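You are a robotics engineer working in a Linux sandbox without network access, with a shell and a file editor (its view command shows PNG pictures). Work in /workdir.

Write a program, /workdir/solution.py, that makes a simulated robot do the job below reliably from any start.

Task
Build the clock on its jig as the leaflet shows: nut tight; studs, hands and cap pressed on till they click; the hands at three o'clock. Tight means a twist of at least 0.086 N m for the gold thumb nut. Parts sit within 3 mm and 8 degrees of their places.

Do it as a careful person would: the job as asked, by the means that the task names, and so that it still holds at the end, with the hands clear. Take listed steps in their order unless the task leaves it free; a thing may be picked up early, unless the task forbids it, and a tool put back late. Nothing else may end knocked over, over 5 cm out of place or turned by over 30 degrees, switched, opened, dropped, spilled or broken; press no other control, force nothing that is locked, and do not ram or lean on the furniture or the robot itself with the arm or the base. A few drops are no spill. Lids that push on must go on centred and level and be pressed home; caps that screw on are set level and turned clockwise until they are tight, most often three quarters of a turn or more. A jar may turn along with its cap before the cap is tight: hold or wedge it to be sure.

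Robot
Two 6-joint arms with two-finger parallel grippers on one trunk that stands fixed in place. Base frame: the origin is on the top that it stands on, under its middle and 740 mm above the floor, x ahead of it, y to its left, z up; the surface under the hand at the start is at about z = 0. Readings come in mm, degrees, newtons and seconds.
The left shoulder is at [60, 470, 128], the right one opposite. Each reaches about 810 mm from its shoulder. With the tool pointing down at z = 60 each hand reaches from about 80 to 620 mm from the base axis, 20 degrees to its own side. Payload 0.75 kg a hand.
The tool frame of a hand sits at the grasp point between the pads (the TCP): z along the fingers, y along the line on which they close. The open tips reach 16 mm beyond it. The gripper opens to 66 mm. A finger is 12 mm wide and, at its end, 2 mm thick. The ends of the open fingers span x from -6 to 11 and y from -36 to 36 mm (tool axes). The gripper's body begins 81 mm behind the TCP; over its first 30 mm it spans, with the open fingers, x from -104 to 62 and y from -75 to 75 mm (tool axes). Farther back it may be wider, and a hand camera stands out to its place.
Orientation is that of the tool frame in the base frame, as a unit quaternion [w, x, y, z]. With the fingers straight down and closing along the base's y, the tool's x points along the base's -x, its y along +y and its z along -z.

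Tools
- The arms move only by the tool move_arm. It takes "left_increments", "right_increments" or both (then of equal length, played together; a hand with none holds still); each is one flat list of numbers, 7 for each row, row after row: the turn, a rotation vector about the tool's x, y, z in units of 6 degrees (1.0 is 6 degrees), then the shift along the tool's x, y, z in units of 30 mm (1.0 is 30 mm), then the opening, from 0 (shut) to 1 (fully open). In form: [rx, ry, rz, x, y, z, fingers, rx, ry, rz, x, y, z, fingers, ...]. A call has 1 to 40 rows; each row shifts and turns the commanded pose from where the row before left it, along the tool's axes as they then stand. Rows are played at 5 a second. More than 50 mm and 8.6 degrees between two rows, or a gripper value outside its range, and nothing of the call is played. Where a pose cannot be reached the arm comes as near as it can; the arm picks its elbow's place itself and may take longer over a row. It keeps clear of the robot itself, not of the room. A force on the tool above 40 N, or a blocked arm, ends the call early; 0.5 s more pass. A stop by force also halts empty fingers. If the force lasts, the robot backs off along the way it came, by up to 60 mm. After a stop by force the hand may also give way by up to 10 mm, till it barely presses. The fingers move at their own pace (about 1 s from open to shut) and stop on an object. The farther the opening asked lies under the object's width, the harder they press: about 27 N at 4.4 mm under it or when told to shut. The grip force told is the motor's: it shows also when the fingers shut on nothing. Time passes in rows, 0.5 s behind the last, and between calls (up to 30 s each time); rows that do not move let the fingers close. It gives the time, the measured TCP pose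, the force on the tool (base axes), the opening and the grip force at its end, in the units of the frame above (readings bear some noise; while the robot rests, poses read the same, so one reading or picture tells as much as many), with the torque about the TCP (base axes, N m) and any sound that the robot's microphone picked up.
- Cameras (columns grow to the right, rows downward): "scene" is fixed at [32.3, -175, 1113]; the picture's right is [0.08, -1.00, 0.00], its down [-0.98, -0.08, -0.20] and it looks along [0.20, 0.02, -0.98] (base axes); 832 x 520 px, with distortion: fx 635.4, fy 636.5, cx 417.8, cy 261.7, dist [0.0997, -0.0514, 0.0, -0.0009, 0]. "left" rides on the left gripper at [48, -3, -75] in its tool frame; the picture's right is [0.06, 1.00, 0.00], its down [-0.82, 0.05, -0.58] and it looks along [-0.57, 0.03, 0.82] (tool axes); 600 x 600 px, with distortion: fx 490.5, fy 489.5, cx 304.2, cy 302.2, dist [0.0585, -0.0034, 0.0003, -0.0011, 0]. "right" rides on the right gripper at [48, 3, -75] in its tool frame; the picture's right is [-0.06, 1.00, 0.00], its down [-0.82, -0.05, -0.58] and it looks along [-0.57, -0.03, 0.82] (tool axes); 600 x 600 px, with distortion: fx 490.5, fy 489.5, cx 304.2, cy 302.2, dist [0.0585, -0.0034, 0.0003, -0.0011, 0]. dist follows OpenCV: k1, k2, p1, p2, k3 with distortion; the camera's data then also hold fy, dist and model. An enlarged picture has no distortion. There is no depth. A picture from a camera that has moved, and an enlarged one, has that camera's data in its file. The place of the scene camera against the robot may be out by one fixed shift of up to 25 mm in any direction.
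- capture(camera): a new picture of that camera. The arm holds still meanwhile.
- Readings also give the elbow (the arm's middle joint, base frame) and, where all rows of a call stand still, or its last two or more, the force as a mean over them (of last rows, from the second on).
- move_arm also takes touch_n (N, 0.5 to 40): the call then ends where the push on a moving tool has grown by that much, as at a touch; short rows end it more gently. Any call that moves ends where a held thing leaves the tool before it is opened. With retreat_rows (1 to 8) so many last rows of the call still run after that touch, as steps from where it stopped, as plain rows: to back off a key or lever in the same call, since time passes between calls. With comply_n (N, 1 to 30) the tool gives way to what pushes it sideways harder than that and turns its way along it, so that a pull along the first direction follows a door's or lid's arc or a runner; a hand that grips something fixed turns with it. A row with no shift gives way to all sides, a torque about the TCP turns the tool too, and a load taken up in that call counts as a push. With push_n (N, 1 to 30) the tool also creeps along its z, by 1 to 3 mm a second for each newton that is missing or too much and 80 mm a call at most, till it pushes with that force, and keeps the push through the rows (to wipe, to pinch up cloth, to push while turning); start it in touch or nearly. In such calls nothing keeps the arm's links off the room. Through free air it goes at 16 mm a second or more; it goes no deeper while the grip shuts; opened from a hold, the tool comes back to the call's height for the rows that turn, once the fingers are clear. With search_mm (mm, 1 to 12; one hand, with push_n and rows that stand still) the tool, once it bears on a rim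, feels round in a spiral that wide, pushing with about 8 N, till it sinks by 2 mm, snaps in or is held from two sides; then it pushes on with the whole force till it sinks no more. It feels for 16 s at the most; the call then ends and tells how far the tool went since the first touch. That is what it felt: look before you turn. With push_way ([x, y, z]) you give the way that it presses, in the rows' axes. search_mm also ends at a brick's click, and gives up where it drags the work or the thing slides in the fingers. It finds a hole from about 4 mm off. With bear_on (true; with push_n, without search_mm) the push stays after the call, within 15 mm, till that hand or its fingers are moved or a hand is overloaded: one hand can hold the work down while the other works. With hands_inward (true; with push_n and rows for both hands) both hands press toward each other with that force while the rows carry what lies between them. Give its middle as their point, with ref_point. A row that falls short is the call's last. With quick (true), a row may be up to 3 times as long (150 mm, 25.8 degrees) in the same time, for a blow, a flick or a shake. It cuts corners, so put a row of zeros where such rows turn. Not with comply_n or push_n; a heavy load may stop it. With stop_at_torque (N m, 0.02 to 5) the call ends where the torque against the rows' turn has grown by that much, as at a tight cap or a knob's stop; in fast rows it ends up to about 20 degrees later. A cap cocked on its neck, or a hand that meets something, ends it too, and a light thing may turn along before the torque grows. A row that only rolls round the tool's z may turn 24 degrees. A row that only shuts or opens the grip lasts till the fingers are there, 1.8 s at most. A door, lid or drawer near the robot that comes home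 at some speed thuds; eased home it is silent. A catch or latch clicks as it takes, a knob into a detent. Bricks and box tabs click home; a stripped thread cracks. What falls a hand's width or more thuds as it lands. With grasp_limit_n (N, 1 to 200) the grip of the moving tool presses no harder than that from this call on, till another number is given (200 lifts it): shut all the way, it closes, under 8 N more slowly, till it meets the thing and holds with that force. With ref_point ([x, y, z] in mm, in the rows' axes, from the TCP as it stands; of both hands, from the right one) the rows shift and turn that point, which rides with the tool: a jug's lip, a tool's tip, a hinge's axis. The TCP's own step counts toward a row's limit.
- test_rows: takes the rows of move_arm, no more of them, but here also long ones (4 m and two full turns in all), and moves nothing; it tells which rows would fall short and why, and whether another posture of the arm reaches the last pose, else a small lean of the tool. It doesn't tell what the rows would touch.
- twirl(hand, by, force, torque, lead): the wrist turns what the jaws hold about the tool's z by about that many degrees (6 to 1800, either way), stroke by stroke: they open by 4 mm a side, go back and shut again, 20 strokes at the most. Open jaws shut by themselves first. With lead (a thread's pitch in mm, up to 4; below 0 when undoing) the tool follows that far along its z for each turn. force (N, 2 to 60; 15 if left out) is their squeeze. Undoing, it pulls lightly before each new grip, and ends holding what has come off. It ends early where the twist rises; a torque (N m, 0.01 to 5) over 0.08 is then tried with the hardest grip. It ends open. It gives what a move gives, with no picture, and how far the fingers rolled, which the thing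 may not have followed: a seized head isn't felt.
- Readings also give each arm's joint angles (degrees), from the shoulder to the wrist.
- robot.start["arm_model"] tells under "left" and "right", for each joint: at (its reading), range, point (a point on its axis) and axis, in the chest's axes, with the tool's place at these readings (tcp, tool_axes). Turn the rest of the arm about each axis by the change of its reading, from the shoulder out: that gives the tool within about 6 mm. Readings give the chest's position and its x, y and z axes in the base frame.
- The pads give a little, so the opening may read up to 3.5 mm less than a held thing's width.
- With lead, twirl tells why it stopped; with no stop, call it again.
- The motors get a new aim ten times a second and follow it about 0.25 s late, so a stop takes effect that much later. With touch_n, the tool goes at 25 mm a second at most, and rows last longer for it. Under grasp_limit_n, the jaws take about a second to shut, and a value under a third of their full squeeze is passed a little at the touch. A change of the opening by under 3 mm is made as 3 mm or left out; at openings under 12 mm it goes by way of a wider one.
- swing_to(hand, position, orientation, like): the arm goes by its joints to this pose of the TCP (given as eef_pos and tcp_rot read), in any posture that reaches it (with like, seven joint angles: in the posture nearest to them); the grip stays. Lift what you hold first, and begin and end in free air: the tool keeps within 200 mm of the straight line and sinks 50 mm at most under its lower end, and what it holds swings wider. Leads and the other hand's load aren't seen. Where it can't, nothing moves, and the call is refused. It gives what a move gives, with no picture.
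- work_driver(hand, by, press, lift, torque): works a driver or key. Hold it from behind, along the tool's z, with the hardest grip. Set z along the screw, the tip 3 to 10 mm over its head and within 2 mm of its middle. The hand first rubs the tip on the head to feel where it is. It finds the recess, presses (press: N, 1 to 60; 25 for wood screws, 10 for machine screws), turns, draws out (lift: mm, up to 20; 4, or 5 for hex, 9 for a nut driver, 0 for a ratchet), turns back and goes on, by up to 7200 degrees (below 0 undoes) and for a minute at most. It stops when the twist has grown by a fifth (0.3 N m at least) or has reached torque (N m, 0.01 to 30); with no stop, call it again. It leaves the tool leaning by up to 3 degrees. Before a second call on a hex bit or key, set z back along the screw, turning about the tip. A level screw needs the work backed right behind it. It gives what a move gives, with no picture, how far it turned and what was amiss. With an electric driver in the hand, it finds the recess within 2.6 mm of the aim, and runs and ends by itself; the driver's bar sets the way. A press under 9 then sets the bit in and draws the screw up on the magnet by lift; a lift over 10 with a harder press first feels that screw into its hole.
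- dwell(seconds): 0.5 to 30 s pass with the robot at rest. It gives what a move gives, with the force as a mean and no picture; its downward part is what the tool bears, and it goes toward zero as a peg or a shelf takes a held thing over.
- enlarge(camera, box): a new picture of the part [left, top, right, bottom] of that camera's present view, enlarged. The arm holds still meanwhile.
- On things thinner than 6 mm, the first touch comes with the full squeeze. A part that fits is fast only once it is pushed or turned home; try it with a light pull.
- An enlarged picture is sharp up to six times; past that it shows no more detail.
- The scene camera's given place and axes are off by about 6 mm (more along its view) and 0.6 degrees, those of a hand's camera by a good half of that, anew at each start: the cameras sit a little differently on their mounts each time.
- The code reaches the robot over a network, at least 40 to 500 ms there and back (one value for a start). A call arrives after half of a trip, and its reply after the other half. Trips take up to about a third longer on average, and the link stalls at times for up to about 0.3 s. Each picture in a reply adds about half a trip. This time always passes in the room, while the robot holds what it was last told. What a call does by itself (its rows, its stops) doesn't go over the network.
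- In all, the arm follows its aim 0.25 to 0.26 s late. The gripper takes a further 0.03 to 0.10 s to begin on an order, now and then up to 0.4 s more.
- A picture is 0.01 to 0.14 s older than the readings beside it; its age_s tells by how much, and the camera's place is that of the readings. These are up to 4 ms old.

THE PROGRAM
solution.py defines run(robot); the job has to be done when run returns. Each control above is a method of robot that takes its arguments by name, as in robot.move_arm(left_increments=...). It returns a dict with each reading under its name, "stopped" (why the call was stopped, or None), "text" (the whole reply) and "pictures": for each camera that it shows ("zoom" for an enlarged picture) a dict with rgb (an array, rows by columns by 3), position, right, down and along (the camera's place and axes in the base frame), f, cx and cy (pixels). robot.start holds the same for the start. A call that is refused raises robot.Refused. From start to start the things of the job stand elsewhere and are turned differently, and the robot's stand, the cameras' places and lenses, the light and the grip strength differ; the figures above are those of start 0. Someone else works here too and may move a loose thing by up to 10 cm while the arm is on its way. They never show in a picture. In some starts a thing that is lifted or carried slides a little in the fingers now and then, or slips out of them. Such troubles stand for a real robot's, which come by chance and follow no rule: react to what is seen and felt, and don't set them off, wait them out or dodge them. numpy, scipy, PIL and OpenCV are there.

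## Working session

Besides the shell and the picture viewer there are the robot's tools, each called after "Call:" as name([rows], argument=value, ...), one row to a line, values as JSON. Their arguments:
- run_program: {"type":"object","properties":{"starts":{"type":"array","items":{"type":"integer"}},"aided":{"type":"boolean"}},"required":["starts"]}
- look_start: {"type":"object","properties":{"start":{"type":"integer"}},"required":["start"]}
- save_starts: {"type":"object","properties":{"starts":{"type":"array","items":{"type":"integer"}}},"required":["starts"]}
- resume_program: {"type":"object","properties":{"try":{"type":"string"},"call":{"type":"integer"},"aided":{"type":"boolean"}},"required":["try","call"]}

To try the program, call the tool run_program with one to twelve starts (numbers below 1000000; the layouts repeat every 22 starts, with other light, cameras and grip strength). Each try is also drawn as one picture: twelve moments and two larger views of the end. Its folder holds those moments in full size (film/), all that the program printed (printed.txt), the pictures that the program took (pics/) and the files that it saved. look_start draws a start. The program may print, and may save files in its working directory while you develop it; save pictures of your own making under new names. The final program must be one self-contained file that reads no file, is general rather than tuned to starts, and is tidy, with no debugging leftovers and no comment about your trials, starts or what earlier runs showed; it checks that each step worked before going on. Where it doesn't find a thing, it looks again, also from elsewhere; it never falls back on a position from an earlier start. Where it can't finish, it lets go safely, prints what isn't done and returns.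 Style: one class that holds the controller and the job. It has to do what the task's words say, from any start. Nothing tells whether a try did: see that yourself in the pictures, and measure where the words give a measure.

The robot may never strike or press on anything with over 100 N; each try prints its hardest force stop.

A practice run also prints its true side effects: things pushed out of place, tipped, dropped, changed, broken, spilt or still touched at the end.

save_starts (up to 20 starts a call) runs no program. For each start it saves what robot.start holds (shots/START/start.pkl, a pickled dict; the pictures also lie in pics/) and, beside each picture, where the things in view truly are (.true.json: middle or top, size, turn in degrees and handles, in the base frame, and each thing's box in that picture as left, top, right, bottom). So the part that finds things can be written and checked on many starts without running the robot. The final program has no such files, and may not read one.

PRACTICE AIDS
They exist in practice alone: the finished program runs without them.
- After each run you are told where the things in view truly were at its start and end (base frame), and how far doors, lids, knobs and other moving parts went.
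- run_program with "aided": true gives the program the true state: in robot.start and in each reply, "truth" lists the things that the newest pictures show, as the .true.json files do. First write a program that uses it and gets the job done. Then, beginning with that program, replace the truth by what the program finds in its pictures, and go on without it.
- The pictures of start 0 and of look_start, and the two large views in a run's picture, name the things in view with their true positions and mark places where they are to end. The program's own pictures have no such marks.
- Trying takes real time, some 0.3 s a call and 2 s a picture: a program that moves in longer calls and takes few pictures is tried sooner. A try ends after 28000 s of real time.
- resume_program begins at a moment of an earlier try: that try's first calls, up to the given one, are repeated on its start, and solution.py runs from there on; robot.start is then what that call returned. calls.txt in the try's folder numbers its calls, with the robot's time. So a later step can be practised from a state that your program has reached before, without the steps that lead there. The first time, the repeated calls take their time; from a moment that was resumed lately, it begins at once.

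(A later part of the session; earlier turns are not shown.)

```bash
cd /workdir && ls && wc -l src/*.py && cat src/a_geometry.py src/b_shapes.py
```

```text
base.py
bound.pkl
dev.py
dial_ortho.npy
dialm.py
ed.py
err.pkl
err.py
err2.py
err3.py
err4.py
fing.py
fits.py
fr.py
jigm.py
kin.py
lib.py
matm.py
mk.py
mont.py
o.sh
ortho.py
p.py
pics
q.py
rings.py
runs
shape.py
shots
solution.py
src
start0
t1.py
t2.py
t3.py
t4.py
t5.py
t6.py
t_scan.py
v
views.pkl
vis.py
x1.py
x2.py
x3.py
x4.py
x5.py
x6.py
x7.py
xc.py
  196 src/a_geometry.py
  221 src/b_shapes.py
  196 src/c_vision.py
  302 src/d_control.py
  429 src/e_job.py
   71 src/z_dev.py
 1415 total
"""Builds the puddle pour clock on its jig, in the order of its leaflet.

Things are found by fitting the outlines of their known shapes to the edges in a picture.  Every
picture of the hand's camera also corrects a model of the arm's own errors.  Units are mm, degrees
and newtons; a pose is a 4 x 4 matrix.
"""
import itertools
import re
from types import SimpleNamespace

import cv2
import numpy as np
from numpy.linalg import inv, norm
from scipy.spatial.transform import Rotation


# ---------------------------------------------------------------------------------------- poses

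def turn(vector):
    return cv2.Rodrigues(np.radians(np.asarray(vector, float)))[0]


def rx(angle):
    return turn((angle, 0, 0))


def ry(angle):
    return turn((0, angle, 0))


def rz(angle):
    return turn((0, 0, angle))


def pose(rotation=np.eye(3), position=(0, 0, 0)):
    T = np.eye(4)
    T[:3, :3], T[:3, 3] = rotation, position
    return T


def shift(x=0.0, y=0.0, z=0.0):
    return pose(position=(x, y, z))


def raised(T, height):
    return shift(z=height) @ T


def apply(T, points):
    return np.asarray(points, float) @ T[:3, :3].T + T[:3, 3]


def nudge(T, step):
    """T shifted by step[:3] and turned about its own origin by step[3:], both in the outer axes."""
    return pose(turn(step[3:6]) @ T[:3, :3], T[:3, 3] + step[:3])


def gap(A, B):
    """The step that nudges B to A."""
    return np.r_[A[:3, 3] - B[:3, 3], Rotation.from_matrix(A[:3, :3] @ B[:3, :3].T).as_rotvec(degrees=True)]


def wrap(angle):
    return (angle + 180) % 360 - 180


def heading(vector):
    return np.degrees(np.arctan2(vector[1], vector[0]))


def yaw_of(T):
    return heading(T[:2, 0])


def tilt_of(T):
    return np.degrees(np.arccos(np.clip(T[2, 2], -1, 1)))


def spread(*sigmas):
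    """Covariance of a step with these standard deviations."""
    return np.diag(np.maximum(sigmas, 1e-3) ** 2)


# ------------------------------------------------------------------------------------- the arms

TIP = 16.0              # the finger tips lie this far beyond the TCP
OPEN = 66.0
UPPER_ARM = np.array([59.55, 0, 300])
FOREARM = 300.0
FLANGE = pose(ry(90), (199.7, 0, 0))
JOINT_RANGE = np.array([(-175, 175), (-104, 70), (18, 178), (-175, 175), (-105, 126), (-175, 175)], float)
WRIST_STIFFNESS = 0.115     # N m for each degree that the last joint is held back
PLAY = np.array([0.1, 0.12, 0.3, 0.25, 0.4, 0.3])           # what a joint's reading may be off by after any move

# How unsure the errors of an arm are at first: the joints' zeros, their give under load, the hand's seat
# on the wrist, the foot's place on the bench, and the joints' play.
ARM_DOUBT = np.r_[0.7, 1.2, 1.2, 1.5, 2, 2, 0, 0.5, 0.5, 0.7, 0.8, 0.2, 5, 5, 5, 1, 1, 1.5, 3, 3, 4, 0.4, 0.4, 0, PLAY]

# Balls (x, y, z, radius) that cover the hand behind its fingers: the rail, the camera, the bracket, the body.
HAND = np.array([(0, 68, -80, 9), (0, -68, -80, 9), (0, 68, -92, 9), (0, -68, -92, 9), (0, 35, -87, 16), (0, -35, -87, 16),
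                 (54, 12, -80, 16), (54, -12, -80, 16), (54, 0, -100, 22), (-98, 0, -110, 24), (-60, 0, -115, 22),
                 (0, 0, -125, 42), (0, 0, -195, 42)], float)


def shoulder(side):
    """side is 1 for the right arm and -1 for the left one."""
    return np.array([60.0, -470.0 * side, 128.0])


def links(q, side):
    """Poses of the six links and of the tool."""
    chain = [pose(rz(side * q[0]), shoulder(side))]
    for step in (pose(ry(q[1])), pose(ry(q[2] - 90), UPPER_ARM), pose(rx(side * q[3]), (FOREARM, 0, 0)),
                 pose(ry(q[4])), pose(rx(side * q[5])), FLANGE):
        chain.append(chain[-1] @ step)
    return chain


def jacobian(q, side):
    """The tool's step for one degree of each joint."""
    chain = links(q, side)
    axes = np.array([T[:3, k] * (1 if k == 1 else side) for T, k in zip(chain, (2, 1, 1, 0, 1, 0))])
    levers = [chain[-1][:3, 3] - T[:3, 3] for T in chain[:6]]
    return np.vstack([np.radians(np.cross(axes, levers)).T, axes.T])


def joints(T, side, bend=1):
    """Joint angles for the tool pose T; bend is the sign of the wrist's middle joint."""
    wrist = (T @ inv(FLANGE))[:3, 3] - shoulder(side)
    reach, upper = norm(wrist), norm(UPPER_ARM)
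    at_shoulder, at_elbow = np.degrees(np.arccos(np.clip(
        [(upper ** 2 + reach ** 2 - FOREARM ** 2) / (2 * upper * reach),
         (upper ** 2 + FOREARM ** 2 - reach ** 2) / (2 * upper * FOREARM)], -1, 1)))
    crank = heading(UPPER_ARM[[2, 0]])
    swing = heading(wrist)
    lift = 90 - np.degrees(np.arcsin(wrist[2] / reach)) - at_shoulder - crank
    elbow = 180 - at_elbow + crank
    R = (rz(swing) @ ry(lift + elbow - 90)).T @ T[:3, :3] @ FLANGE[:3, :3].T
    return np.array([side * swing, lift, elbow, side * heading((-bend * R[2, 0], bend * R[1, 0])),
                     bend * np.degrees(np.arccos(np.clip(R[0, 0], -1, 1))),
                     side * heading((bend * R[0, 2], bend * R[0, 1]))])


def tool_at(tips, yaw, lean=0.0, roll=0.0):
    """Tool pose with the finger tips at a point.  The camera faces along yaw; with lean 0 the fingers
    point down, with a lean below 0 they point ahead."""
    return pose(rz(yaw) @ ry(180 + lean) @ rz(roll), tips) @ shift(z=-TIP)


def backed(T, distance):
    """The tool drawn back so that its camera keeps in view what lay between the finger tips."""
    return T @ shift(x=max(0.3 * distance - 9, 0), z=-distance)


def tips_of(T):
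    return apply(T, (0, 0, TIP))


def posture(T, side, near=np.zeros(6)):
    """The joint angles for T that roll the forearm least from where it is."""
    return min((joints(T, side, bend) for bend in (1, -1)), key=lambda q: abs(q[3] - near[3]))


def arm_error(q, side, errors):
    """The step from where the tool is read to where it truly is."""
    zero, give, hand, foot, play = errors.reshape(5, 6)
    base = pose(position=shoulder(side))
    bent = links(q + zero + play + give * jacobian(q, side)[2] / 8, side)[-1]
    return gap(nudge(base, foot) @ inv(base) @ bent @ nudge(np.eye(4), hand), links(q, side)[-1])


def trail(q, side, way):
    """How far the joints stay behind their commands, by weight and by friction against the way (-1 to 1) they go."""
    weight = (jacobian(q, side)[2] + np.cross(np.radians(jacobian(q, side)[3:].T), -115 * links(q, side)[-1][:3, 2])[:, 2])
    sag = np.array([0, 0.29, -0.3, 0, -0.12, 0]) + weight * (0, 0.175, 0, 0.2, 0.2, 0)
    return sag + way * (np.array([0.12, 0.13, 0.4, 0.18, 0.18, 0.12]) + abs(weight) * (0, 0.082, 0, 0.06, 0.06, 0))


def arm_balls(q, side):
    """Middles and radii of balls that cover the hand, the forearm and the top of the upper arm."""
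    chain = links(q, side)
    middles = np.vstack([apply(chain[6], HAND[:, :3]), apply(chain[2], [(x, 0, 0) for x in (60, 140, 220)]),
                         apply(chain[1], [(0, 35, 300), (0, -35, 300)])])
    return middles, np.r_[HAND[:, 3], 45, 35, 35, 25, 25]


def from_post(points, middle, radius, top):
    """Distances from an upright cylinder that stands on the bench."""
    out, up = norm(points[:, :2] - middle[:2], axis=1) - radius, points[:, 2] - top
    return np.where((out > 0) & (up > 0), np.hypot(out, up), np.maximum(out, up))


def from_block(points, T, half_x, half_y, top):
    return (abs(apply(inv(T), points)) - (half_x, half_y, top)).max(1)


# ------------------------------------------------------------------------------------- outlines
# An outline is an array of edge points.  A row holds the place, the edge's direction, and the mix of
# red, green and blue that grows from the edge's left to its right (zeros where either may be).
# A shape is a function that gives a thing's outline as seen from an eye in the thing's own frame.

ANY = np.zeros(3)
DARK = np.ones(3) / 3
LIGHT = -DARK
BLACK = np.array([0.0, 0.3, 0.7])
BLUE = np.array([0.9, 0.0, -0.4])
GOLD = np.array([-0.55, 0.0, 0.7])
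RED = np.array([-0.5, 0.7, 0.0])
WOOD = np.array([-0.5, 0.0, 0.8])

NEST_Z = 26.0           # floor of the jig's nest
POST_Z = 44.0           # tops of the jig's posts
DIAL_Z = 46.0           # the dial's underside on the jig
POSTS = [rz(60 * k) @ (80.5, 0, 0) for k in range(6)]
PIN = np.array([85.0, 0, 0])
STAND_Z = 40.0          # the dial's underside on its stand
DIAL_R, DIAL_H, HOLE_RING = 88.0, 6.0, 67.0
CASE_H, THREAD_TOP, SHAFT_TOP = 16.0, 38.0, 61.0
MAT_Z = 11.0
TIGHT = 0.086           # N m

# The thin white rings of the dial's pattern: middle, half axes, turn, third harmonic in per cent.
RINGS = [(-38.98, -0.45, 10.44, 15.51, 169.8, -1.0, 1.4), (-19.08, 37.35, 8.28, 10.56, 101.4, -0.8, -2.1),
         (-13.47, -37.18, 9.80, 11.72, 26.4, -0.4, -0.1), (-0.06, -1.99, 13.35, 17.95, 43.4, 0.2, -0.5),
         (21.94, 29.34, 12.20, 13.03, 48.2, 0.0, 0.1), (28.84, -32.03, 9.76, 12.88, 93.7, -1.1, 1.8)]


def kind(radius, side, height, colour, grip, entry, bore=0.0, blade=(), peg=0.0):
    """A small round part.  Its frame lies in the middle of its underside (a stud's peg is below that),
    side is the height of its upright wall, and a blade is given by (length, half width) along x.  The finger
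    tips hold it at the height grip, and it meets its shaft or hole at the height entry above its home."""
    return SimpleNamespace(radius=radius, side=side, height=height, colour=colour, grip=grip, entry=entry,
                           bore=bore, blade=blade, peg=peg)


KINDS = {
    "rubber washer": kind(13.0, 4.0, 4.0, BLACK, -1.5, 45, bore=4.3),
    "steel washer": kind(14.5, 1.6, 1.6, ANY, -2.2, 35, bore=4.3),
    "nut": kind(12.0, 9.6, 10.0, GOLD, 2.5, 29, bore=4.3),
    "gold stud": kind(8.9, 9.2, 12.0, GOLD, 3.5, 5, peg=5.0),
    "pearl stud": kind(6.5, 9.3, 12.0, LIGHT, 3.5, 5, peg=5.0),
    "hour hand": kind(7.5, 8.1, 8.1, RED, 2.3, 22, bore=2.5, blade=((9, 3.95), (30.9, 5.66), (44.4, 0.6))),
    "minute hand": kind(7.5, 8.1, 8.1, LIGHT, 2.3, 13.5, bore=1.75, blade=((9, 3.65), (43.3, 4.1), (62.4, 0.6))),
    "cap": kind(6.0, 8.7, 10.0, BLACK, 2.8, 5),
}

# The places of the kit's mat, from its middle.
POCKETS = [("rubber washer", (30, 72, 20), 0), ("steel washer", (30, 18, 20), 0), ("nut", (30, -34, MAT_Z), 0),
           ("hour hand", (85, 72, MAT_Z), -90), ("minute hand", (115, -72, MAT_Z), 90), ("cap", (60, -78, MAT_Z), 0)]
STUD_POCKETS = [(x, y, MAT_Z) for x in (-23, -69, -115) for y in (72, 24, -24, -72)]


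def line(a, b, count, colour=ANY):
    a, b = np.asarray(a, float), np.asarray(b, float)
    along = (np.arange(count)[:, None] + 0.5) / count
    return np.c_[a + along * (b - a), np.tile(np.r_[(b - a) / norm(b - a), colour], (count, 1))]


def arc(centre, radius, count, colour=ANY, start=0.0, end=360.0):
    angle = np.radians(start + (end - start) * (np.arange(count) + 0.5) / count)
    cos, sin, zero = np.cos(angle), np.sin(angle), np.zeros(count)
    return np.c_[centre + radius * np.c_[cos, sin, zero], -sin, cos, zero, np.tile(colour, (count, 1))]


def moved(T, outline):
    return np.c_[apply(T, outline[:, :3]), outline[:, 3:6] @ T[:3, :3].T, outline[:, 6:]]


def placed(T, shape):
    return lambda eye: moved(T, shape(apply(inv(T), eye)))


def joined(shapes):
    return lambda eye: np.vstack([shape(eye) for shape in shapes])


def drum(eye, radius, low, high, colour, count=12, centre=np.zeros(3), far=True, near=True):
    """Outline of an upright cylinder: its sides, the far rim of its top and the near rim of its foot."""
    towards = heading(eye - centre)
    half = np.degrees(np.arccos(min(radius / max(norm((eye - centre)[:2]), 1e-6), 0.999)))
    foot, top = centre + (0, 0, low), centre + (0, 0, high)
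    left, right = (rz(towards + angle) @ (radius, 0, 0) for angle in (half, -half))
    parts = [line(foot + left, top + left, count // 3, colour), line(top + right, foot + right, count // 3, colour)]
    if far:
        parts.append(arc(top, radius, count, colour, towards + half, towards + 360 - half))
    if near:
        parts.append(arc(foot, radius, count, colour, towards - half, towards + half))
    return np.vstack(parts)


def slab(eye, half_x, half_y, low, high, colour, count, rounding=0.0, near=True):
    """Outline of a flat box with rounded edges."""
    sides = []
    for k in range(4):
        R = rz(90 * k)
        out, along = (half_y, half_x) if k % 2 else (half_x, half_y)
        x, _, z = R.T @ eye
        axis = np.array([out - rounding, 0, low + rounding if x > out else high - rounding])
        edge = axis + rounding * np.array([z - axis[2], 0, axis[0] - x]) / np.hypot(x - axis[0], z - axis[2])
        if near or x <= out:
            sides.append(line(R @ (edge + (0, 4 - along, 0)), R @ (edge + (0, along - 4, 0)), count, colour))
    return np.vstack(sides)


def not_behind(outline, eye, centre, radius):
    """The points of an outline that a level disc doesn't hide."""
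    points = outline[:, :3]
    part = (centre[2] - points[:, 2]) / (eye[2] - points[:, 2])
    crossing = points + part[:, None] * (eye - points)
    return outline[(part < 0) | (norm((crossing - centre)[:, :2], axis=1) > radius)]


def finger_outline(width):
    parts = []
    for side in (1, -1):
        mirror = np.array([1, side, 1])
        outer, near, far = (np.array([x, width / 2 + y, TIP]) for x, y in ((5, 1.86), (5, -0.1), (-5, -0.1)))
        back, flank = np.array([0.198, 0.444, -1]), np.array([-0.363, 0.102, -1])
        for a, b, count in ((outer + 28 * back, outer + back, 24), (near - (1, 0, 0), far + (1, 0, 0), 10),
                            (far + flank, far + 40 * flank, 24)):
            parts.append(line(a * mirror, b * mirror, count, side * DARK))
    return np.vstack(parts)


def finger_corners(width, side):
    return np.array([(x + slope * back, side * (width / 2 + y + rise * back), TIP - back) for back in (0, 62)
                     for x, slope in ((5.5, 0.198), (-5.5, -0.363)) for y, rise in ((-0.1, 0.102), (1.9, 0.444))])


def lowest(T, width):
    """Height of the lowest point of the fingers."""
    return min(apply(T, finger_corners(width, side))[:, 2].min() for side in (1, -1))


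def jig_shape(eye):
    parts = [slab(eye, 95.3, 95.3, 0, 7, WOOD, 28), drum(eye, 2.2, POST_Z + 4, POST_Z + 9.2, RED, 9, PIN, near=False)]
    parts += [arc(rz(90 * k) @ (82.5, 82.5, 8), 3.9, 12, -WOOD) for k in range(4)]
    parts += [arc(post + (0, 0, POST_Z + 0.3), 6.9, 12) for post in POSTS[1:]]
    return np.vstack(parts)


def shaft_shape(eye, above=CASE_H):
    """The movement's stepped shaft from a height up."""
    steps = ((3.9, CASE_H, THREAD_TOP - 1, GOLD), (2.5, THREAD_TOP + 1, 46, LIGHT), (1.7, 48, 54, GOLD), (1, 56, 60, ANY))
    return np.vstack([drum(eye, radius, max(low, above), high, colour, 18, far=False, near=low == above)
                      for radius, low, high, colour in steps if high > above + 2])


def movement_shape(eye, near=True):
    """The hanger points along x."""
    return np.vstack([slab(eye, 28, 28, 0, CASE_H, DARK, 16, 2.5, near), shaft_shape(eye)])


def nested_shape(eye):
    return movement_shape(eye, near=False)


MOVEMENT_HULLS = [np.array(list(itertools.product((-29, 29), (-29, 29), (0, CASE_H)))),
                  np.array(list(itertools.product((28, 55), (-12, 12), (0, 2))))]


def hole_place(hour):
    return rz(-30 * hour) @ (HOLE_RING, 0, DIAL_H)


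def ring_outline(ring, scale, colour, count=24):
    x, y, a, b, angle, cos3, sin3 = ring

    def at(t):
        size = scale * (1 + (cos3 * np.cos(3 * t) + sin3 * np.sin(3 * t)) / 100)
        return np.c_[a * size * np.cos(t), b * size * np.sin(t), 0 * t] @ rz(angle).T + (x, y, DIAL_H)

    around = np.arange(count) * 2 * np.pi / count
    ahead = at(around + 1e-4) - at(around)
    return np.c_[at(around), ahead / norm(ahead, axis=1)[:, None], np.tile(colour, (count, 1))]


DIAL_FACE = np.vstack(
    [arc(np.array([0, 0, DIAL_H]), DIAL_R, 160, DARK, 3, 357), line((81, 3.3, DIAL_H), (88, 3.3, DIAL_H), 3, DARK),
     line((88, -3.3, DIAL_H), (81, -3.3, DIAL_H), 3, DARK)]
    + [arc(hole_place(hour), 3.18 if hour % 3 else 4.4, 12, LIGHT) for hour in range(12)]
    + [ring_outline(ring, scale, colour) for ring in RINGS for scale, colour in ((1.06, LIGHT), (0.94, DARK))])


def dial_shape(eye):
    """The notch, at twelve o'clock, points along x."""
    return DIAL_FACE


def part_shape(name, count=18):
    part = KINDS[name]

    def shape(eye):
        outline = drum(eye, part.radius, 0, part.side, part.colour, count)
        if name == "gold stud":     # its wall mirrors what is around it, but its dome stays bright
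            return np.vstack([outline, arc((0, 0, part.side), part.radius, count, GOLD, heading(eye) - 75, heading(eye) + 75)])
        if not part.blade:
            return outline
        corners = [(x, -y, 1) for x, y in part.blade] + [(x, y, 1) for x, y in part.blade[::-1]]
        blade = np.vstack([line(corners[k], corners[k + 1], count // 2, part.colour) for k in (0, 1, 3, 4)])
        return np.vstack([outline[(outline[:, 0] < 6) | (outline[:, 2] > 0)], arc((0, 0, part.height), part.bore, 10, -part.colour),
                          not_behind(blade, eye, (0, 0, part.height), part.radius + 1)])

    return shape


def part_hulls(name):
    """Sets of points whose hulls cover a part."""
    part = KINDS[name]
    hub = np.vstack([arc(np.array([0, 0, z]), part.radius + 0.5, 12)[:, :3] for z in (0, part.height)])
    return [hub] + [np.array([(x, side * y, 1) for x, y in ((0, 3), *part.blade) for side in (1, -1)])] * bool(part.blade)


def mat_shape(eye):
    return slab(eye, 145, 100, 0, MAT_Z, BLUE, 30)
```

```bash
cd /workdir && cat src/c_vision.py
```

```text
# ------------------------------------------------------------------------------------- pictures

def new_view(picture):
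    left, _, right = np.linalg.svd(np.array([picture["right"], picture["down"], picture["along"]], float).T)
    image = cv2.GaussianBlur(picture["rgb"].astype(np.float32), (0, 0), 0.9)
    return SimpleNamespace(
        image=image * (170 / max(np.percentile(image, 95), 85)), camera=pose(left @ right, picture["position"]),
        focal=np.array([picture["f"], picture.get("fy", picture["f"])]), centre=np.array([picture["cx"], picture["cy"]]),
        lens=np.array(picture.get("dist", np.zeros(5)), float), hidden=np.zeros(image.shape[:2], np.uint8))


def pixels(view, points):
    """Where points, given in the camera's frame, show."""
    depth = np.maximum(points[..., 2], 1)
    x, y = points[..., 0] / depth, points[..., 1] / depth
    k1, k2, p1, p2 = view.lens[:4]
    r2 = np.minimum(x * x + y * y, 1)
    k = 1 + k1 * r2 + k2 * r2 * r2
    return np.stack([x * k + 2 * p1 * x * y + p2 * (r2 + 2 * x * x),
                     y * k + p1 * (r2 + 2 * y * y) + 2 * p2 * x * y], -1) * view.focal + view.centre


def sample(image, at):
    at = at.astype(np.float32)
    return cv2.remap(image, at[..., 0], at[..., 1], cv2.INTER_LINEAR, borderMode=cv2.BORDER_REPLICATE)


def in_sight(view, at):
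    inside = (at > 3).all(1) & (at < np.array(view.hidden.shape[::-1]) - 4).all(1)
    return inside & (sample(view.hidden, at[None])[0] == 0)


def hide(view, points, margin=5):
    """Leaves the hull of some points, given in the camera's frame, out of all later fits."""
    hull = cv2.convexHull(np.round(np.clip(pixels(view, points), -5000, 5000)).astype(np.int32))
    cv2.fillPoly(view.hidden, [hull], 255)
    cv2.polylines(view.hidden, [hull], True, 255, 2 * margin)


def from_above(view, low, high, grain):
    """The view as a camera in the same place would have it that looks straight down on the bench
    between the corners low and high, with grain mm to a pixel."""
    eye = view.camera[:3, 3]
    x, y = np.meshgrid(np.arange(high[0], low[0], -grain), np.arange(high[1], low[1], -grain), indexing="ij")
    at = pixels(view, apply(inv(view.camera), np.stack([x, y, 0 * x], -1)))
    outside = ((at < 1) | (at > np.array(view.hidden.shape[::-1]) - 2)).any(2)
    return SimpleNamespace(
        image=sample(view.image, at), camera=pose(rz(-90) @ rx(180), eye), focal=np.full(2, eye[2] / grain),
        centre=np.array([high[1] - eye[1], high[0] - eye[0]]) / grain, lens=np.zeros(5),
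        hidden=np.maximum(sample(view.hidden, at), 255 * outside.astype(np.uint8)))


def drawn(view, T, outline):
    """Pixels and normals of an outline whose frame is at T in the camera's frame."""
    at = pixels(view, apply(T, outline[:, :3]))
    along = pixels(view, apply(T, outline[:, :3] + 0.05 * outline[:, 3:6])) - at
    return at, along[:, ::-1] * (-1, 1) / (norm(along, axis=1)[:, None] + 1e-12)


def pixel_rates(view, locate, x, outline):
    """How the outline's pixels change with each element of x: points by 2 by elements."""
    at = [pixels(view, apply(locate(x + step), outline[:, :3])) for step in np.vstack([0 * x, 1e-3 * np.eye(len(x))])]
    return np.stack(at[1:] - at[0], -1) / 1e-3


def slopes(view, stride):
    """The colour gradients of a view at a coarser grain, evened out in strength."""
    image = cv2.GaussianBlur(view.image, (0, 0), 0.6 * stride)[::stride, ::stride]
    slope = np.concatenate([cv2.Sobel(image, -1, 1, 0), cv2.Sobel(image, -1, 0, 1)], 2) / 8
    slope /= np.sqrt((slope ** 2).sum(2, keepdims=True) / 3 + 16)
    return (slope * (view.hidden[::stride, ::stride, None] == 0)).astype(np.float32)


def match_map(slope, at, normals, colours, reach):
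    """How well an outline matches at every shift of up to reach pixels."""
    at = np.round(at).astype(int)
    use = (at >= -reach).all(1) & (at < np.array(slope.shape[1::-1]) + reach).all(1)
    if not use.any():
        return np.zeros((2 * reach + 1, 2 * reach + 1), np.float32)
    at, weights = at[use], (normals[use, :, None] * colours[use, None]).reshape(-1, 6)
    low, high = at.min(0), at.max(0) + 1
    stamp = np.zeros((high[1] - low[1], high[0] - low[0], 6), np.float32)
    np.add.at(stamp, (at[:, 1] - low[1], at[:, 0] - low[0]), weights)
    area = np.zeros((stamp.shape[0] + 2 * reach, stamp.shape[1] + 2 * reach, 6), np.float32)
    first = np.maximum(low - reach, 0)
    piece = slope[first[1]:high[1] + reach, first[0]:high[0] + reach]
    x, y = first - low + reach
    area[y:y + piece.shape[0], x:x + piece.shape[1]] = piece
    return sum(cv2.matchTemplate(area[..., k:k + 3].copy(), stamp[..., k:k + 3].copy(), cv2.TM_CCORR) for k in (0, 3))


def rough_steps(view, shape, locate, prior, most=3):
    """The likeliest steps within the prior, by a search over shifts and the main other changes of the outline."""
    zero = np.zeros(len(prior))
    outline = shape(inv(locate(zero))[:3, 3])
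    seen = in_sight(view, drawn(view, locate(zero), outline)[0])
    if seen.sum() < 8 or not outline[:, 6:].any():
        return [zero], 8
    root = np.linalg.cholesky(prior)
    rates = pixel_rates(view, locate, zero, outline[seen]) @ root
    common = rates.mean(0)
    reach = 3 * np.linalg.svd(common)[1][0]
    if reach < 5:
        return [zero], 5
    to_step = np.linalg.pinv(common, 1e-3)
    rest = (rates @ (np.eye(len(prior)) - to_step @ common)).reshape(-1, len(prior)) / np.sqrt(seen.sum())
    _, sizes, modes = np.linalg.svd(rest, full_matrices=False)
    stride = 3 if reach > 40 else 2
    slope, reach = slopes(view, stride), int(min(reach, 150) / stride) + 1
    counts = [min(int(size / stride * 1.5 + 0.3), limit) for size, limit in zip(sizes, (4, 2, 1))]
    found = []
    for amounts in itertools.product(*(np.arange(-n, n + 1) * 2.5 / (n + 0.5) for n in counts)):
        step = np.array(amounts) @ modes[:3]
        scores = match_map(slope, *(a / b for a, b in zip(drawn(view, locate(root @ step), outline), (stride, 1))),
                           outline[:, 6:], reach)
        _, score, _, where = cv2.minMaxLoc(scores)
        found.append((score, root @ (step + to_step @ (np.array(where) - reach) * stride)))
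    found.sort(key=lambda entry: -entry[0])
    return [step for _, step in found[:most]], 2 * stride + 1


def edge_offsets(view, at, normals, colours, reach):
    """How far along its normal the nearest fitting edge lies from each point, and whether there is one."""
    pitch = max(0.5, reach / 12)
    way = np.arange(-reach - 2 * pitch, reach + 2.1 * pitch, pitch)
    across = at[:, None] + normals[:, None] * way[:, None]
    profile = sum(sample(view.image, across + side * normals[:, None, ::-1] * (1, -1)) for side in (-1.5, 0, 1.5)) / 3
    slope = (profile[:, 2:] - profile[:, :-2]) / (2 * pitch)
    strength = np.where(colours.any(1)[:, None], (slope * colours[:, None]).sum(2), np.sqrt((slope ** 2).mean(2)))
    before, here, after, way = strength[:, :-2], strength[:, 1:-1], strength[:, 2:], way[2:-2]
    peaks = (here >= before) & (here > after) & (here > 1.8)
    best = np.argmax(peaks * np.sqrt(np.abs(here)) * np.exp(-0.5 * (way / reach) ** 2), 1)
    pick = np.arange(len(at)), best
    fine = 0.5 * (before - after)[pick] / np.minimum((before - 2 * here + after)[pick], -1e-6)
    return way[best] + pitch * np.clip(fine, -1, 1), peaks[pick]


def refine(view, shape, locate, prior, step, reach):
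    """Draws the outline onto the nearest edges.  The share of its points that end on one is the fit's match."""
    stiffness = inv(prior)
    for reach in (reach, reach, 0.7 * reach, 3, 2.5, 2.5):
        outline = shape(inv(locate(step))[:3, 3])
        at, normals = drawn(view, locate(step), outline)
        seen = in_sight(view, at)
        offsets, found = edge_offsets(view, at, normals, outline[:, 6:], reach)
        rates = np.einsum("pi,pik->pk", normals, pixel_rates(view, locate, step, outline))
        change = np.zeros(len(step))
        for width in (reach, reach / 2, reach / 2.5):
            weights = (found & seen) / (1 + ((offsets - rates @ change) / width) ** 2) ** 2
            information = rates.T @ (rates * weights[:, None]) + stiffness
            change = np.linalg.solve(information, rates.T @ (weights * offsets) - stiffness @ step)
        step = step + change
    on_edge = found & seen & (abs(offsets - rates @ change) < 1.2)
    return SimpleNamespace(step=step, covariance=inv(information), match=on_edge.sum() / max(seen.sum(), 16),
                           surprise=np.sqrt(step @ stiffness @ step), at=at[seen], on_edge=on_edge[seen])


def align(view, shape, locate, prior):
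    """Fits a shape to a view.  locate(step) is its pose in the camera's frame, prior the step's covariance."""
    steps, reach = rough_steps(view, shape, locate, prior)
    return max((refine(view, shape, locate, prior, step, reach) for step in steps),
               key=lambda fit: fit.on_edge.sum() - fit.surprise ** 2 / 2)


def fit_pose(view, shape, guess, prior):
    """Fits a shape near a guessed pose, in the frame in which the view's camera is given."""
    to_camera = inv(view.camera)
    fit = align(view, shape, lambda step: to_camera @ nudge(guess, step), prior)
    fit.pose = nudge(guess, fit.step)
    return fit


def scan(view, shape, height, low, high, yaws, grain, doubt=0, most=4, lying=np.eye(4)):
    """Fits of the likeliest places of a shape anywhere between the corners low and high, the best first."""
    above = from_above(view, np.subtract(low, 60 * grain), np.add(high, 60 * grain), grain)
    slope, to_camera = slopes(above, 1), inv(above.camera)
    middle, half = np.r_[np.add(low, high) / 2, height], np.subtract(high, low) / 2
    pitch = grain * (1 - height / above.camera[2, 3])
    reach = int(max(half) / pitch)
    way = (reach - np.arange(2 * reach + 1)) * pitch
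    maps = []
    for yaw in yaws:
        T = to_camera @ pose(rz(yaw), middle) @ lying
        outline = shape(inv(T)[:3, 3])
        maps.append(match_map(slope, *drawn(above, T, outline), outline[:, 6:], reach))
    scores, turns = np.max(maps, 0) * np.outer(abs(way) <= half[0], abs(way) <= half[1]), np.argmax(maps, 0)
    fits = []
    for _ in range(most):
        _, score, _, (column, row) = cv2.minMaxLoc(scores)
        cv2.circle(scores, (column, row), 10, 0, -1)
        guess = pose(rz(yaws[turns[row, column]]), middle + (way[row], way[column], 0)) @ lying
        fits.append(fit_pose(view, shape, guess, spread(grain, grain, doubt, 0, 0, 4 * (len(yaws) > 1))))
        fits[-1].score = score / len(outline)
    return sorted(fits, key=lambda fit: -fit.match * fit.score)
```

```bash
cd /workdir && cat src/d_control.py
```

```text
# -------------------------------------------------------------------------------------- the job

class Unfinished(Exception):
    """A step of the job could not be done."""


class Mishap(Exception):
    """Something went wrong that another attempt may put right."""


class ClockBuilder:
    """The controller and the job."""

    def __init__(self, robot):
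        self.robot, self.reply = robot, robot.start
        self.right, self.left = self.new_arm("right", 1), self.new_arm("left", -1)
        doubts = {"right": ARM_DOUBT, "left": ARM_DOUBT, "scene": np.array([15, 15, 18, 0.6, 0.6, 0.6]),
                  **{name: np.zeros(6) for name in ("jig", "mat", "dial", "movement")}}
        ends = np.cumsum([len(doubt) for doubt in doubts.values()])
        self.slots = {name: np.arange(end - len(doubt), end) for (name, doubt), end in zip(doubts.items(), ends)}
        self.errors = np.zeros(ends[-1])
        self.covariance = spread(*np.concatenate(list(doubts.values())))
        self.anchors = {}
        self.scene = self.scene_view(robot.start["pictures"]["scene"])
        self.parts = []
        self.stand = None
        self.sounds = []

    def new_arm(self, name, side):
        arm = SimpleNamespace(name=name, side=side, opening=OPEN, lag=np.zeros((2, 6)), adrift=False, busy=None, load=None)
        arm.command = self.reading(arm)
        arm.lens = inv(arm.command) @ new_view(self.reply["pictures"][name]).camera
        arm.lens_doubt = spread(3, 3, 3.5, 0.45, 0.45, 0.45)
        return arm

    # ---------------------------------------------------------------------------------- readings

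    def call(self, control, **arguments):
        self.reply = getattr(self.robot, control)(**arguments)
        self.sounds += re.findall("snap|click|pop|crack", str(self.reply.get("heard")))

    def reading(self, arm):
        w, x, y, z = self.reply[arm.name + "_tcp_rot"]
        return pose(Rotation.from_quat((x, y, z, w)).as_matrix(), self.reply[arm.name + "_eef_pos"])

    def angles(self, arm):
        """The joint angles, made finer by the tool's reading."""
        q = np.delete(self.reply[arm.name + "_joint angles"], 2)
        J = jacobian(q, arm.side)
        return q + np.linalg.solve(J.T @ J + np.eye(6), J.T @ gap(self.reading(arm), links(q, arm.side)[-1]))

    def width(self, arm):
        return self.reply[arm.name + "_gripper_width"]

    def tool(self, arm):
        """Where the tool truly is."""
        return nudge(self.reading(arm), arm_error(self.angles(arm), arm.side, self.errors[self.slots[arm.name]]))

    def angles_for(self, arm, T, near=np.zeros(6)):
        """What the joints read when the tool truly is at T."""
        q = posture(T, arm.side, near)
        for _ in range(3):
            q = posture(nudge(T, -arm_error(q, arm.side, self.errors[self.slots[arm.name]])), arm.side, q)
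        return np.clip(q, JOINT_RANGE[:, 0] + 2, JOINT_RANGE[:, 1] - 2)

    # ------------------------------------------------------------------------------------ moving

    def play(self, arm, path, opening=None, learn=0.5, **options):
        """Leads the joints along a path.  The commands run ahead by what the joints trail them, and what is
        left over at the end is learnt for each way of each joint."""
        arm.opening = arm.opening if opening is None else opening
        start = last = self.angles(arm)
        rows = []
        for q in path:
            way = np.clip((q - last) / 0.05, -1, 1)
            shares = np.array([1 + way, 1 - way]) / 2
            aim, last = links(q + trail(q, arm.side, way) + (shares * arm.lag).sum(0), arm.side)[-1], q
            step = gap(aim, arm.command)
            count = int(max(norm(step[:3]) / 49, norm(step[3:]) / 8.5)) + 1
            for _ in range(count):
                axes = arm.command[:3, :3].T
                rows.append(np.r_[axes @ step[3:] / count / 6, axes @ step[:3] / count / 30, arm.opening / OPEN])
                arm.command = nudge(arm.command, step / count)
        stopped = False
        while rows and not stopped:
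            self.call("move_arm", **{arm.name + "_increments": np.ravel(rows[:40]).tolist()}, **options)
            stopped, rows = bool(self.reply["stopped"]) or "out of reach" in self.reply["text"], rows[40:]
        q = self.angles(arm)
        arm.lag *= np.exp(-abs(q - start)[:3].max() / 60)
        if stopped:
            sag = trail(q, arm.side, 0)
            arm.command = links(q + np.sign(sag) * np.maximum(np.sign(sag) * trail(q, arm.side, -np.sign(sag)), 0), arm.side)[-1]
            arm.adrift = True
        else:
            arm.lag += learn * shares * np.clip(last - q, -0.5, 0.5)
        self.loosen(arm, q - start)
        if arm.load and self.width(arm) < 0.5 * arm.load.width:
            arm.load = None
            raise Mishap("it slipped out of the fingers")
        return not stopped

    def loosen(self, arm, turned):
        """What is known of the joints' play fades as they turn."""
        slots = self.slots[arm.name][-6:]
        kept = np.exp(-(abs(turned) + 0.2 * abs(turned).max()) / 30)
        self.errors[slots] *= kept
        self.covariance[slots] *= kept[:, None]
        self.covariance[:, slots] *= kept
        self.covariance[slots, slots] += (1 - kept ** 2) * PLAY ** 2

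    def straight(self, arm, start, goal, near, pace):
        step = gap(goal, start)
        count = int(max(norm(step[:3]) / pace, norm(step[3:]) / min(pace / 2, 7.5))) + 1
        path = [near]
        for k in range(count):
            path.append(self.angles_for(arm, nudge(start, step * (k + 1) / count), path[-1]))
        return path[1:]

    def move(self, arm, goal, pace=15, **options):
        """Moves in a straight line, by pace mm a row."""
        return self.play(arm, self.straight(arm, self.tool(arm), goal, self.angles(arm), pace), **options)

    def settle(self, arm, goal, within=0.5, tries=6):
        """Corrects the tool's place by the first three joints till it is within a distance of the goal."""
        for _ in range(tries):
            off, q = tips_of(goal) - tips_of(self.tool(arm)), self.angles(arm)
            if norm(gap(goal, self.tool(arm))[3:]) > 1.2 or norm(off) > 8:
                self.move(arm, goal, 8)
            elif norm(off * (1, 1, 0.6)) > within:
                self.play(arm, [q + np.r_[np.linalg.solve(jacobian(q, arm.side)[:3, :3], off), 0, 0, 0]])
            else:
                break

    def swing(self, arm, goal):
        """Goes to a pose given outright, after which the commanded pose is known."""
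        x, y, z, w = Rotation.from_matrix(goal[:3, :3]).as_quat()
        like = np.insert(posture(goal, arm.side, self.angles(arm)), 2, 0)
        self.call("swing_to", hand=arm.name, position=goal[:3, 3].tolist(), orientation=[w, x, y, z], like=like.tolist())
        arm.command, arm.adrift = goal, False

    def fingers(self, arm, opening, **options):
        arm.opening = opening
        self.call("move_arm", **{arm.name + "_increments": [0] * 6 + [opening / OPEN]}, **options)
        return self.width(arm)

    def travel(self, arm, goal, height=105, opening=None, pace=40):
        """Goes up till the fingers are above a height, across by the joints, and down."""
        width = max(self.width(arm), opening or 0)
        for _ in range(3):
            start, q = self.tool(arm), self.angles(arm)
            routes = []
            for level in height + np.array([0, 30, 70, 130]):
                up, over = (raised(T, max(level - lowest(T, width), 0)) for T in (start, goal))
                first, last = self.angles_for(arm, up, q), self.angles_for(arm, over, posture(goal, arm.side))
                across = self.sweep(arm, first, last, level, width, pace)
                ends = min(self.room(arm, first), self.room(arm, last), 15)
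                routes.append((min(self.room(arm, at) for at in across) - ends, up, across, over))
                if routes[-1][0] > -3:
                    break
            _, up, across, over = max(routes, key=lambda route: route[0])
            rise = self.straight(arm, start, up, q, 0.7 * pace) if up[2, 3] > start[2, 3] + 1 else []
            if arm.adrift:
                self.play(arm, rise or [q], learn=0)
                self.swing(arm, arm.command)
                rise = []
            if self.play(arm, rise + across + self.straight(arm, over, goal, across[-1], 0.5 * pace), opening, 0):
                return
            height = lowest(self.tool(arm), width) + 30
        raise Unfinished("the %s arm was stopped on its way" % arm.name)

    def sweep(self, arm, first, last, level, width, pace):
        """Rows from one posture to another along which the fingers stay above a level."""
        fine = np.linspace(first, last, 21)
        tools = [links(q, arm.side)[-1] for q in fine]
        steps = np.array([gap(A, B) for A, B in zip(tools[1:], tools)])
        rows = np.r_[0, np.cumsum(np.max([norm(steps[:, :3], axis=1) / pace, norm(steps[:, 3:], axis=1) / 7.7,
                                          np.full(20, abs(last - first).max() / 20 / 10)], 0))]
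        level = min(level, lowest(tools[0], width), lowest(tools[-1], width))
        path = []
        for share in np.interp(np.linspace(0, rows[-1], int(rows[-1]) + 2)[1:], rows, np.linspace(0, 1, 21)):
            q = first + share * (last - first)
            q[1] += max(level - lowest(links(q, arm.side)[-1], width), 0) / min(jacobian(q, arm.side)[2, 1], -2)
            path.append(q)
        return path

    def room(self, arm, q):
        """The least distance of the arm from the things around it and from the ends of its joints."""
        at, radii = arm_balls(q, arm.side)
        jig, dial, movement = (self.where(name)[:3, 3] for name in ("jig", "dial", "movement"))
        x, y, z = (at - (jig[0], jig[1], 0)).T
        other = self.left if arm is self.right else self.right
        leaflets = np.maximum((158 - x) * 0.85 + z * 0.53, np.minimum(abs(y + 5) - 222, 480 - y))
        distances = [z + 3, y + 402, 380 - x, leaflets, from_block(at, shift(jig[0], jig[1] + 600), 165, 255, 18),
                     from_post(at, np.zeros(2), 22, 2000), from_post(at, np.zeros(2), 50, 70),
                     from_post(at, jig, 88, 54), from_post(at, jig, 4, 86), from_block(at, self.where("jig"), 95, 95, 8),
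                     from_block(at, self.where("mat"), 145, 100, 30), from_post(at, self.stand, 36, STAND_Z + 2),
                     from_post(at, shoulder(arm.side), 105, 30), from_post(at, shoulder(arm.side), 70, 170),
                     from_post(at, shoulder(other.side), 105, 450)]
        if arm.busy != "dial":
            distances.append(from_post(at, dial, DIAL_R, dial[2] + DIAL_H))
        if arm.busy != "movement":
            distances += [from_post(at, movement, 45, movement[2] + CASE_H), from_post(at, movement, 4, movement[2] + SHAFT_TOP)]
        chain = links(q, arm.side)
        beside = apply(inv(chain[2]), at[:11]) - np.outer(np.clip(apply(inv(chain[2]), at[:11])[:, 0], 0, 260), (1, 0, 0))
        return min((np.min(distances, 0) - radii).min(), (norm(beside, axis=1) - radii[:11] - 25).min(),
                   2 * np.minimum(q - JOINT_RANGE[:, 0], JOINT_RANGE[:, 1] - q).min())

    def ease(self, arm, *tools):
        """How well the arm can take these tool poses; below 0 it can't."""
        postures = [posture(T, arm.side) for T in tools]
        return min(min(self.room(arm, q), 2 * (abs(q[4]) - 8), 25) for q in postures)

    # ------------------------------------------------------------------------------------ seeing

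    def where(self, name, errors=None):
        return nudge(self.anchors[name], (self.errors if errors is None else errors)[self.slots[name]])

    def believe(self, name, T, *doubts):
        """Forgets where a thing was, and takes it to be near T."""
        slots = self.slots[name]
        self.anchors[name], self.errors[slots] = T, 0
        self.covariance[slots], self.covariance[:, slots] = 0, 0
        self.doubt(name, *doubts)

    def doubt(self, name, *doubts):
        self.covariance[np.ix_(self.slots[name], self.slots[name])] += spread(*doubts)

    def mounted(self, picture, source, mount):
        view = new_view(picture)
        given = view.camera
        view.source, view.mount = source, lambda errors: mount(given, errors[self.slots[source]])
        view.camera = view.mount(self.errors)
        return view

    def scene_view(self, picture):
        return self.mounted(picture, "scene", nudge)

    def overlook(self, point=None, radius=0):
        """A picture of the scene camera: all of it, or enlarged around a point."""
        if point is None:
            return self.scene_view(self.robot.capture(camera="scene")["pictures"]["scene"])
        seen = apply(inv(self.scene.mount(self.errors)), point)
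        size = np.array(self.scene.hidden.shape[::-1])
        half = size * np.clip(radius * self.scene.focal[0] / seen[2] / size[1], 1 / 12, 1 / 2)
        middle = np.clip(pixels(self.scene, seen), half, size - half)
        box = [int(round(edge)) for edge in np.r_[middle - half, middle + half]]
        return self.scene_view(self.robot.enlarge(camera="scene", box=box)["pictures"]["zoom"])

    def look(self, arm):
        """A picture of the hand's camera, with the fingers left out."""
        reading, q, lens = self.reading(arm), self.angles(arm), arm.lens
        view = self.mounted(self.robot.capture(camera=arm.name)["pictures"][arm.name], arm.name,
                            lambda _, errors: nudge(reading, arm_error(q, arm.side, errors)) @ lens)
        for side in (1, -1):
            hide(view, apply(inv(lens), finger_corners(self.width(arm), side)))
        if arm.load and arm.load.hulls:
            self.check_load(arm, view)
        return view

    def check_load(self, arm, view):
        """Finds how the held thing lies in the fingers, and leaves it out of the view."""
        load, view.camera = arm.load, arm.lens
        still = fit_pose(view, load.shape, load.pose, spread(0.4, 0.2, 0.15, 0.3, 1, 1.5 * load.turns))
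        slid = fit_pose(view, load.shape, load.pose, spread(2.5, 0.3, 2.5, 1, 6, 5 * load.turns))
        best = slid if slid.match > still.match + 0.15 else still
        say('  load m%.2f' % still.match, still.step.round(1), 'm%.2f' % slid.match, slid.step.round(1), 'SLID' * (best is slid))
        if best.match > 0.5:
            load.pose = best.pose
        for hull in load.hulls:
            hide(view, apply(inv(arm.lens) @ load.pose, hull))
        view.camera = view.mount(self.errors)

    def observe(self, view, name, shape, least=0.45):
        """Fits a thing to a view and learns from the fit where it is and how the camera's carrier errs."""
        def seen(errors):
            return inv(view.mount(errors)) @ self.where(name, errors)

        guess, rates = seen(self.errors), np.zeros((6, len(self.errors)))
        for slot in np.r_[self.slots[view.source], self.slots[name]]:
            rates[:, slot] = gap(seen(self.errors + 0.01 * (np.arange(len(self.errors)) == slot)), guess) / 0.01
        prior = (rates @ self.covariance @ rates.T + spread(0.12, 0.12, 0.12, 0.15, 0.15, 0.1)
                 + 0.003 ** 2 * np.outer(*[np.r_[guess[:3, 3], 0, 0, 0]] * 2))
        fit = align(view, shape, lambda step: nudge(guess, step), prior)
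        if fit.match < least or fit.surprise > 7:
            return False
        gain = self.covariance @ rates.T @ inv(prior)
        change = gain @ fit.step
        self.errors += gain @ (gap(nudge(guess, fit.step), seen(self.errors + change)) + rates @ change)
        self.covariance -= gain @ (prior - fit.covariance) @ gain.T
        self.covariance = (self.covariance + self.covariance.T) / 2
        view.camera = view.mount(self.errors)
        return True

    def calibrate(self, arm):
        """Finds where the hand's camera sits from how the fingers show in it."""
        for opening in (OPEN, 14, 36):
            width = self.fingers(arm, opening)
            view = new_view(self.robot.capture(camera=arm.name)["pictures"][arm.name])
            fit = align(view, lambda eye: finger_outline(width), lambda step: inv(nudge(arm.lens, step)), arm.lens_doubt)
            if fit.match > 0.5:
                arm.lens, arm.lens_doubt = nudge(arm.lens, fit.step), fit.covariance + spread(0.1, 0.1, 0.3, 0, 0, 0)
```

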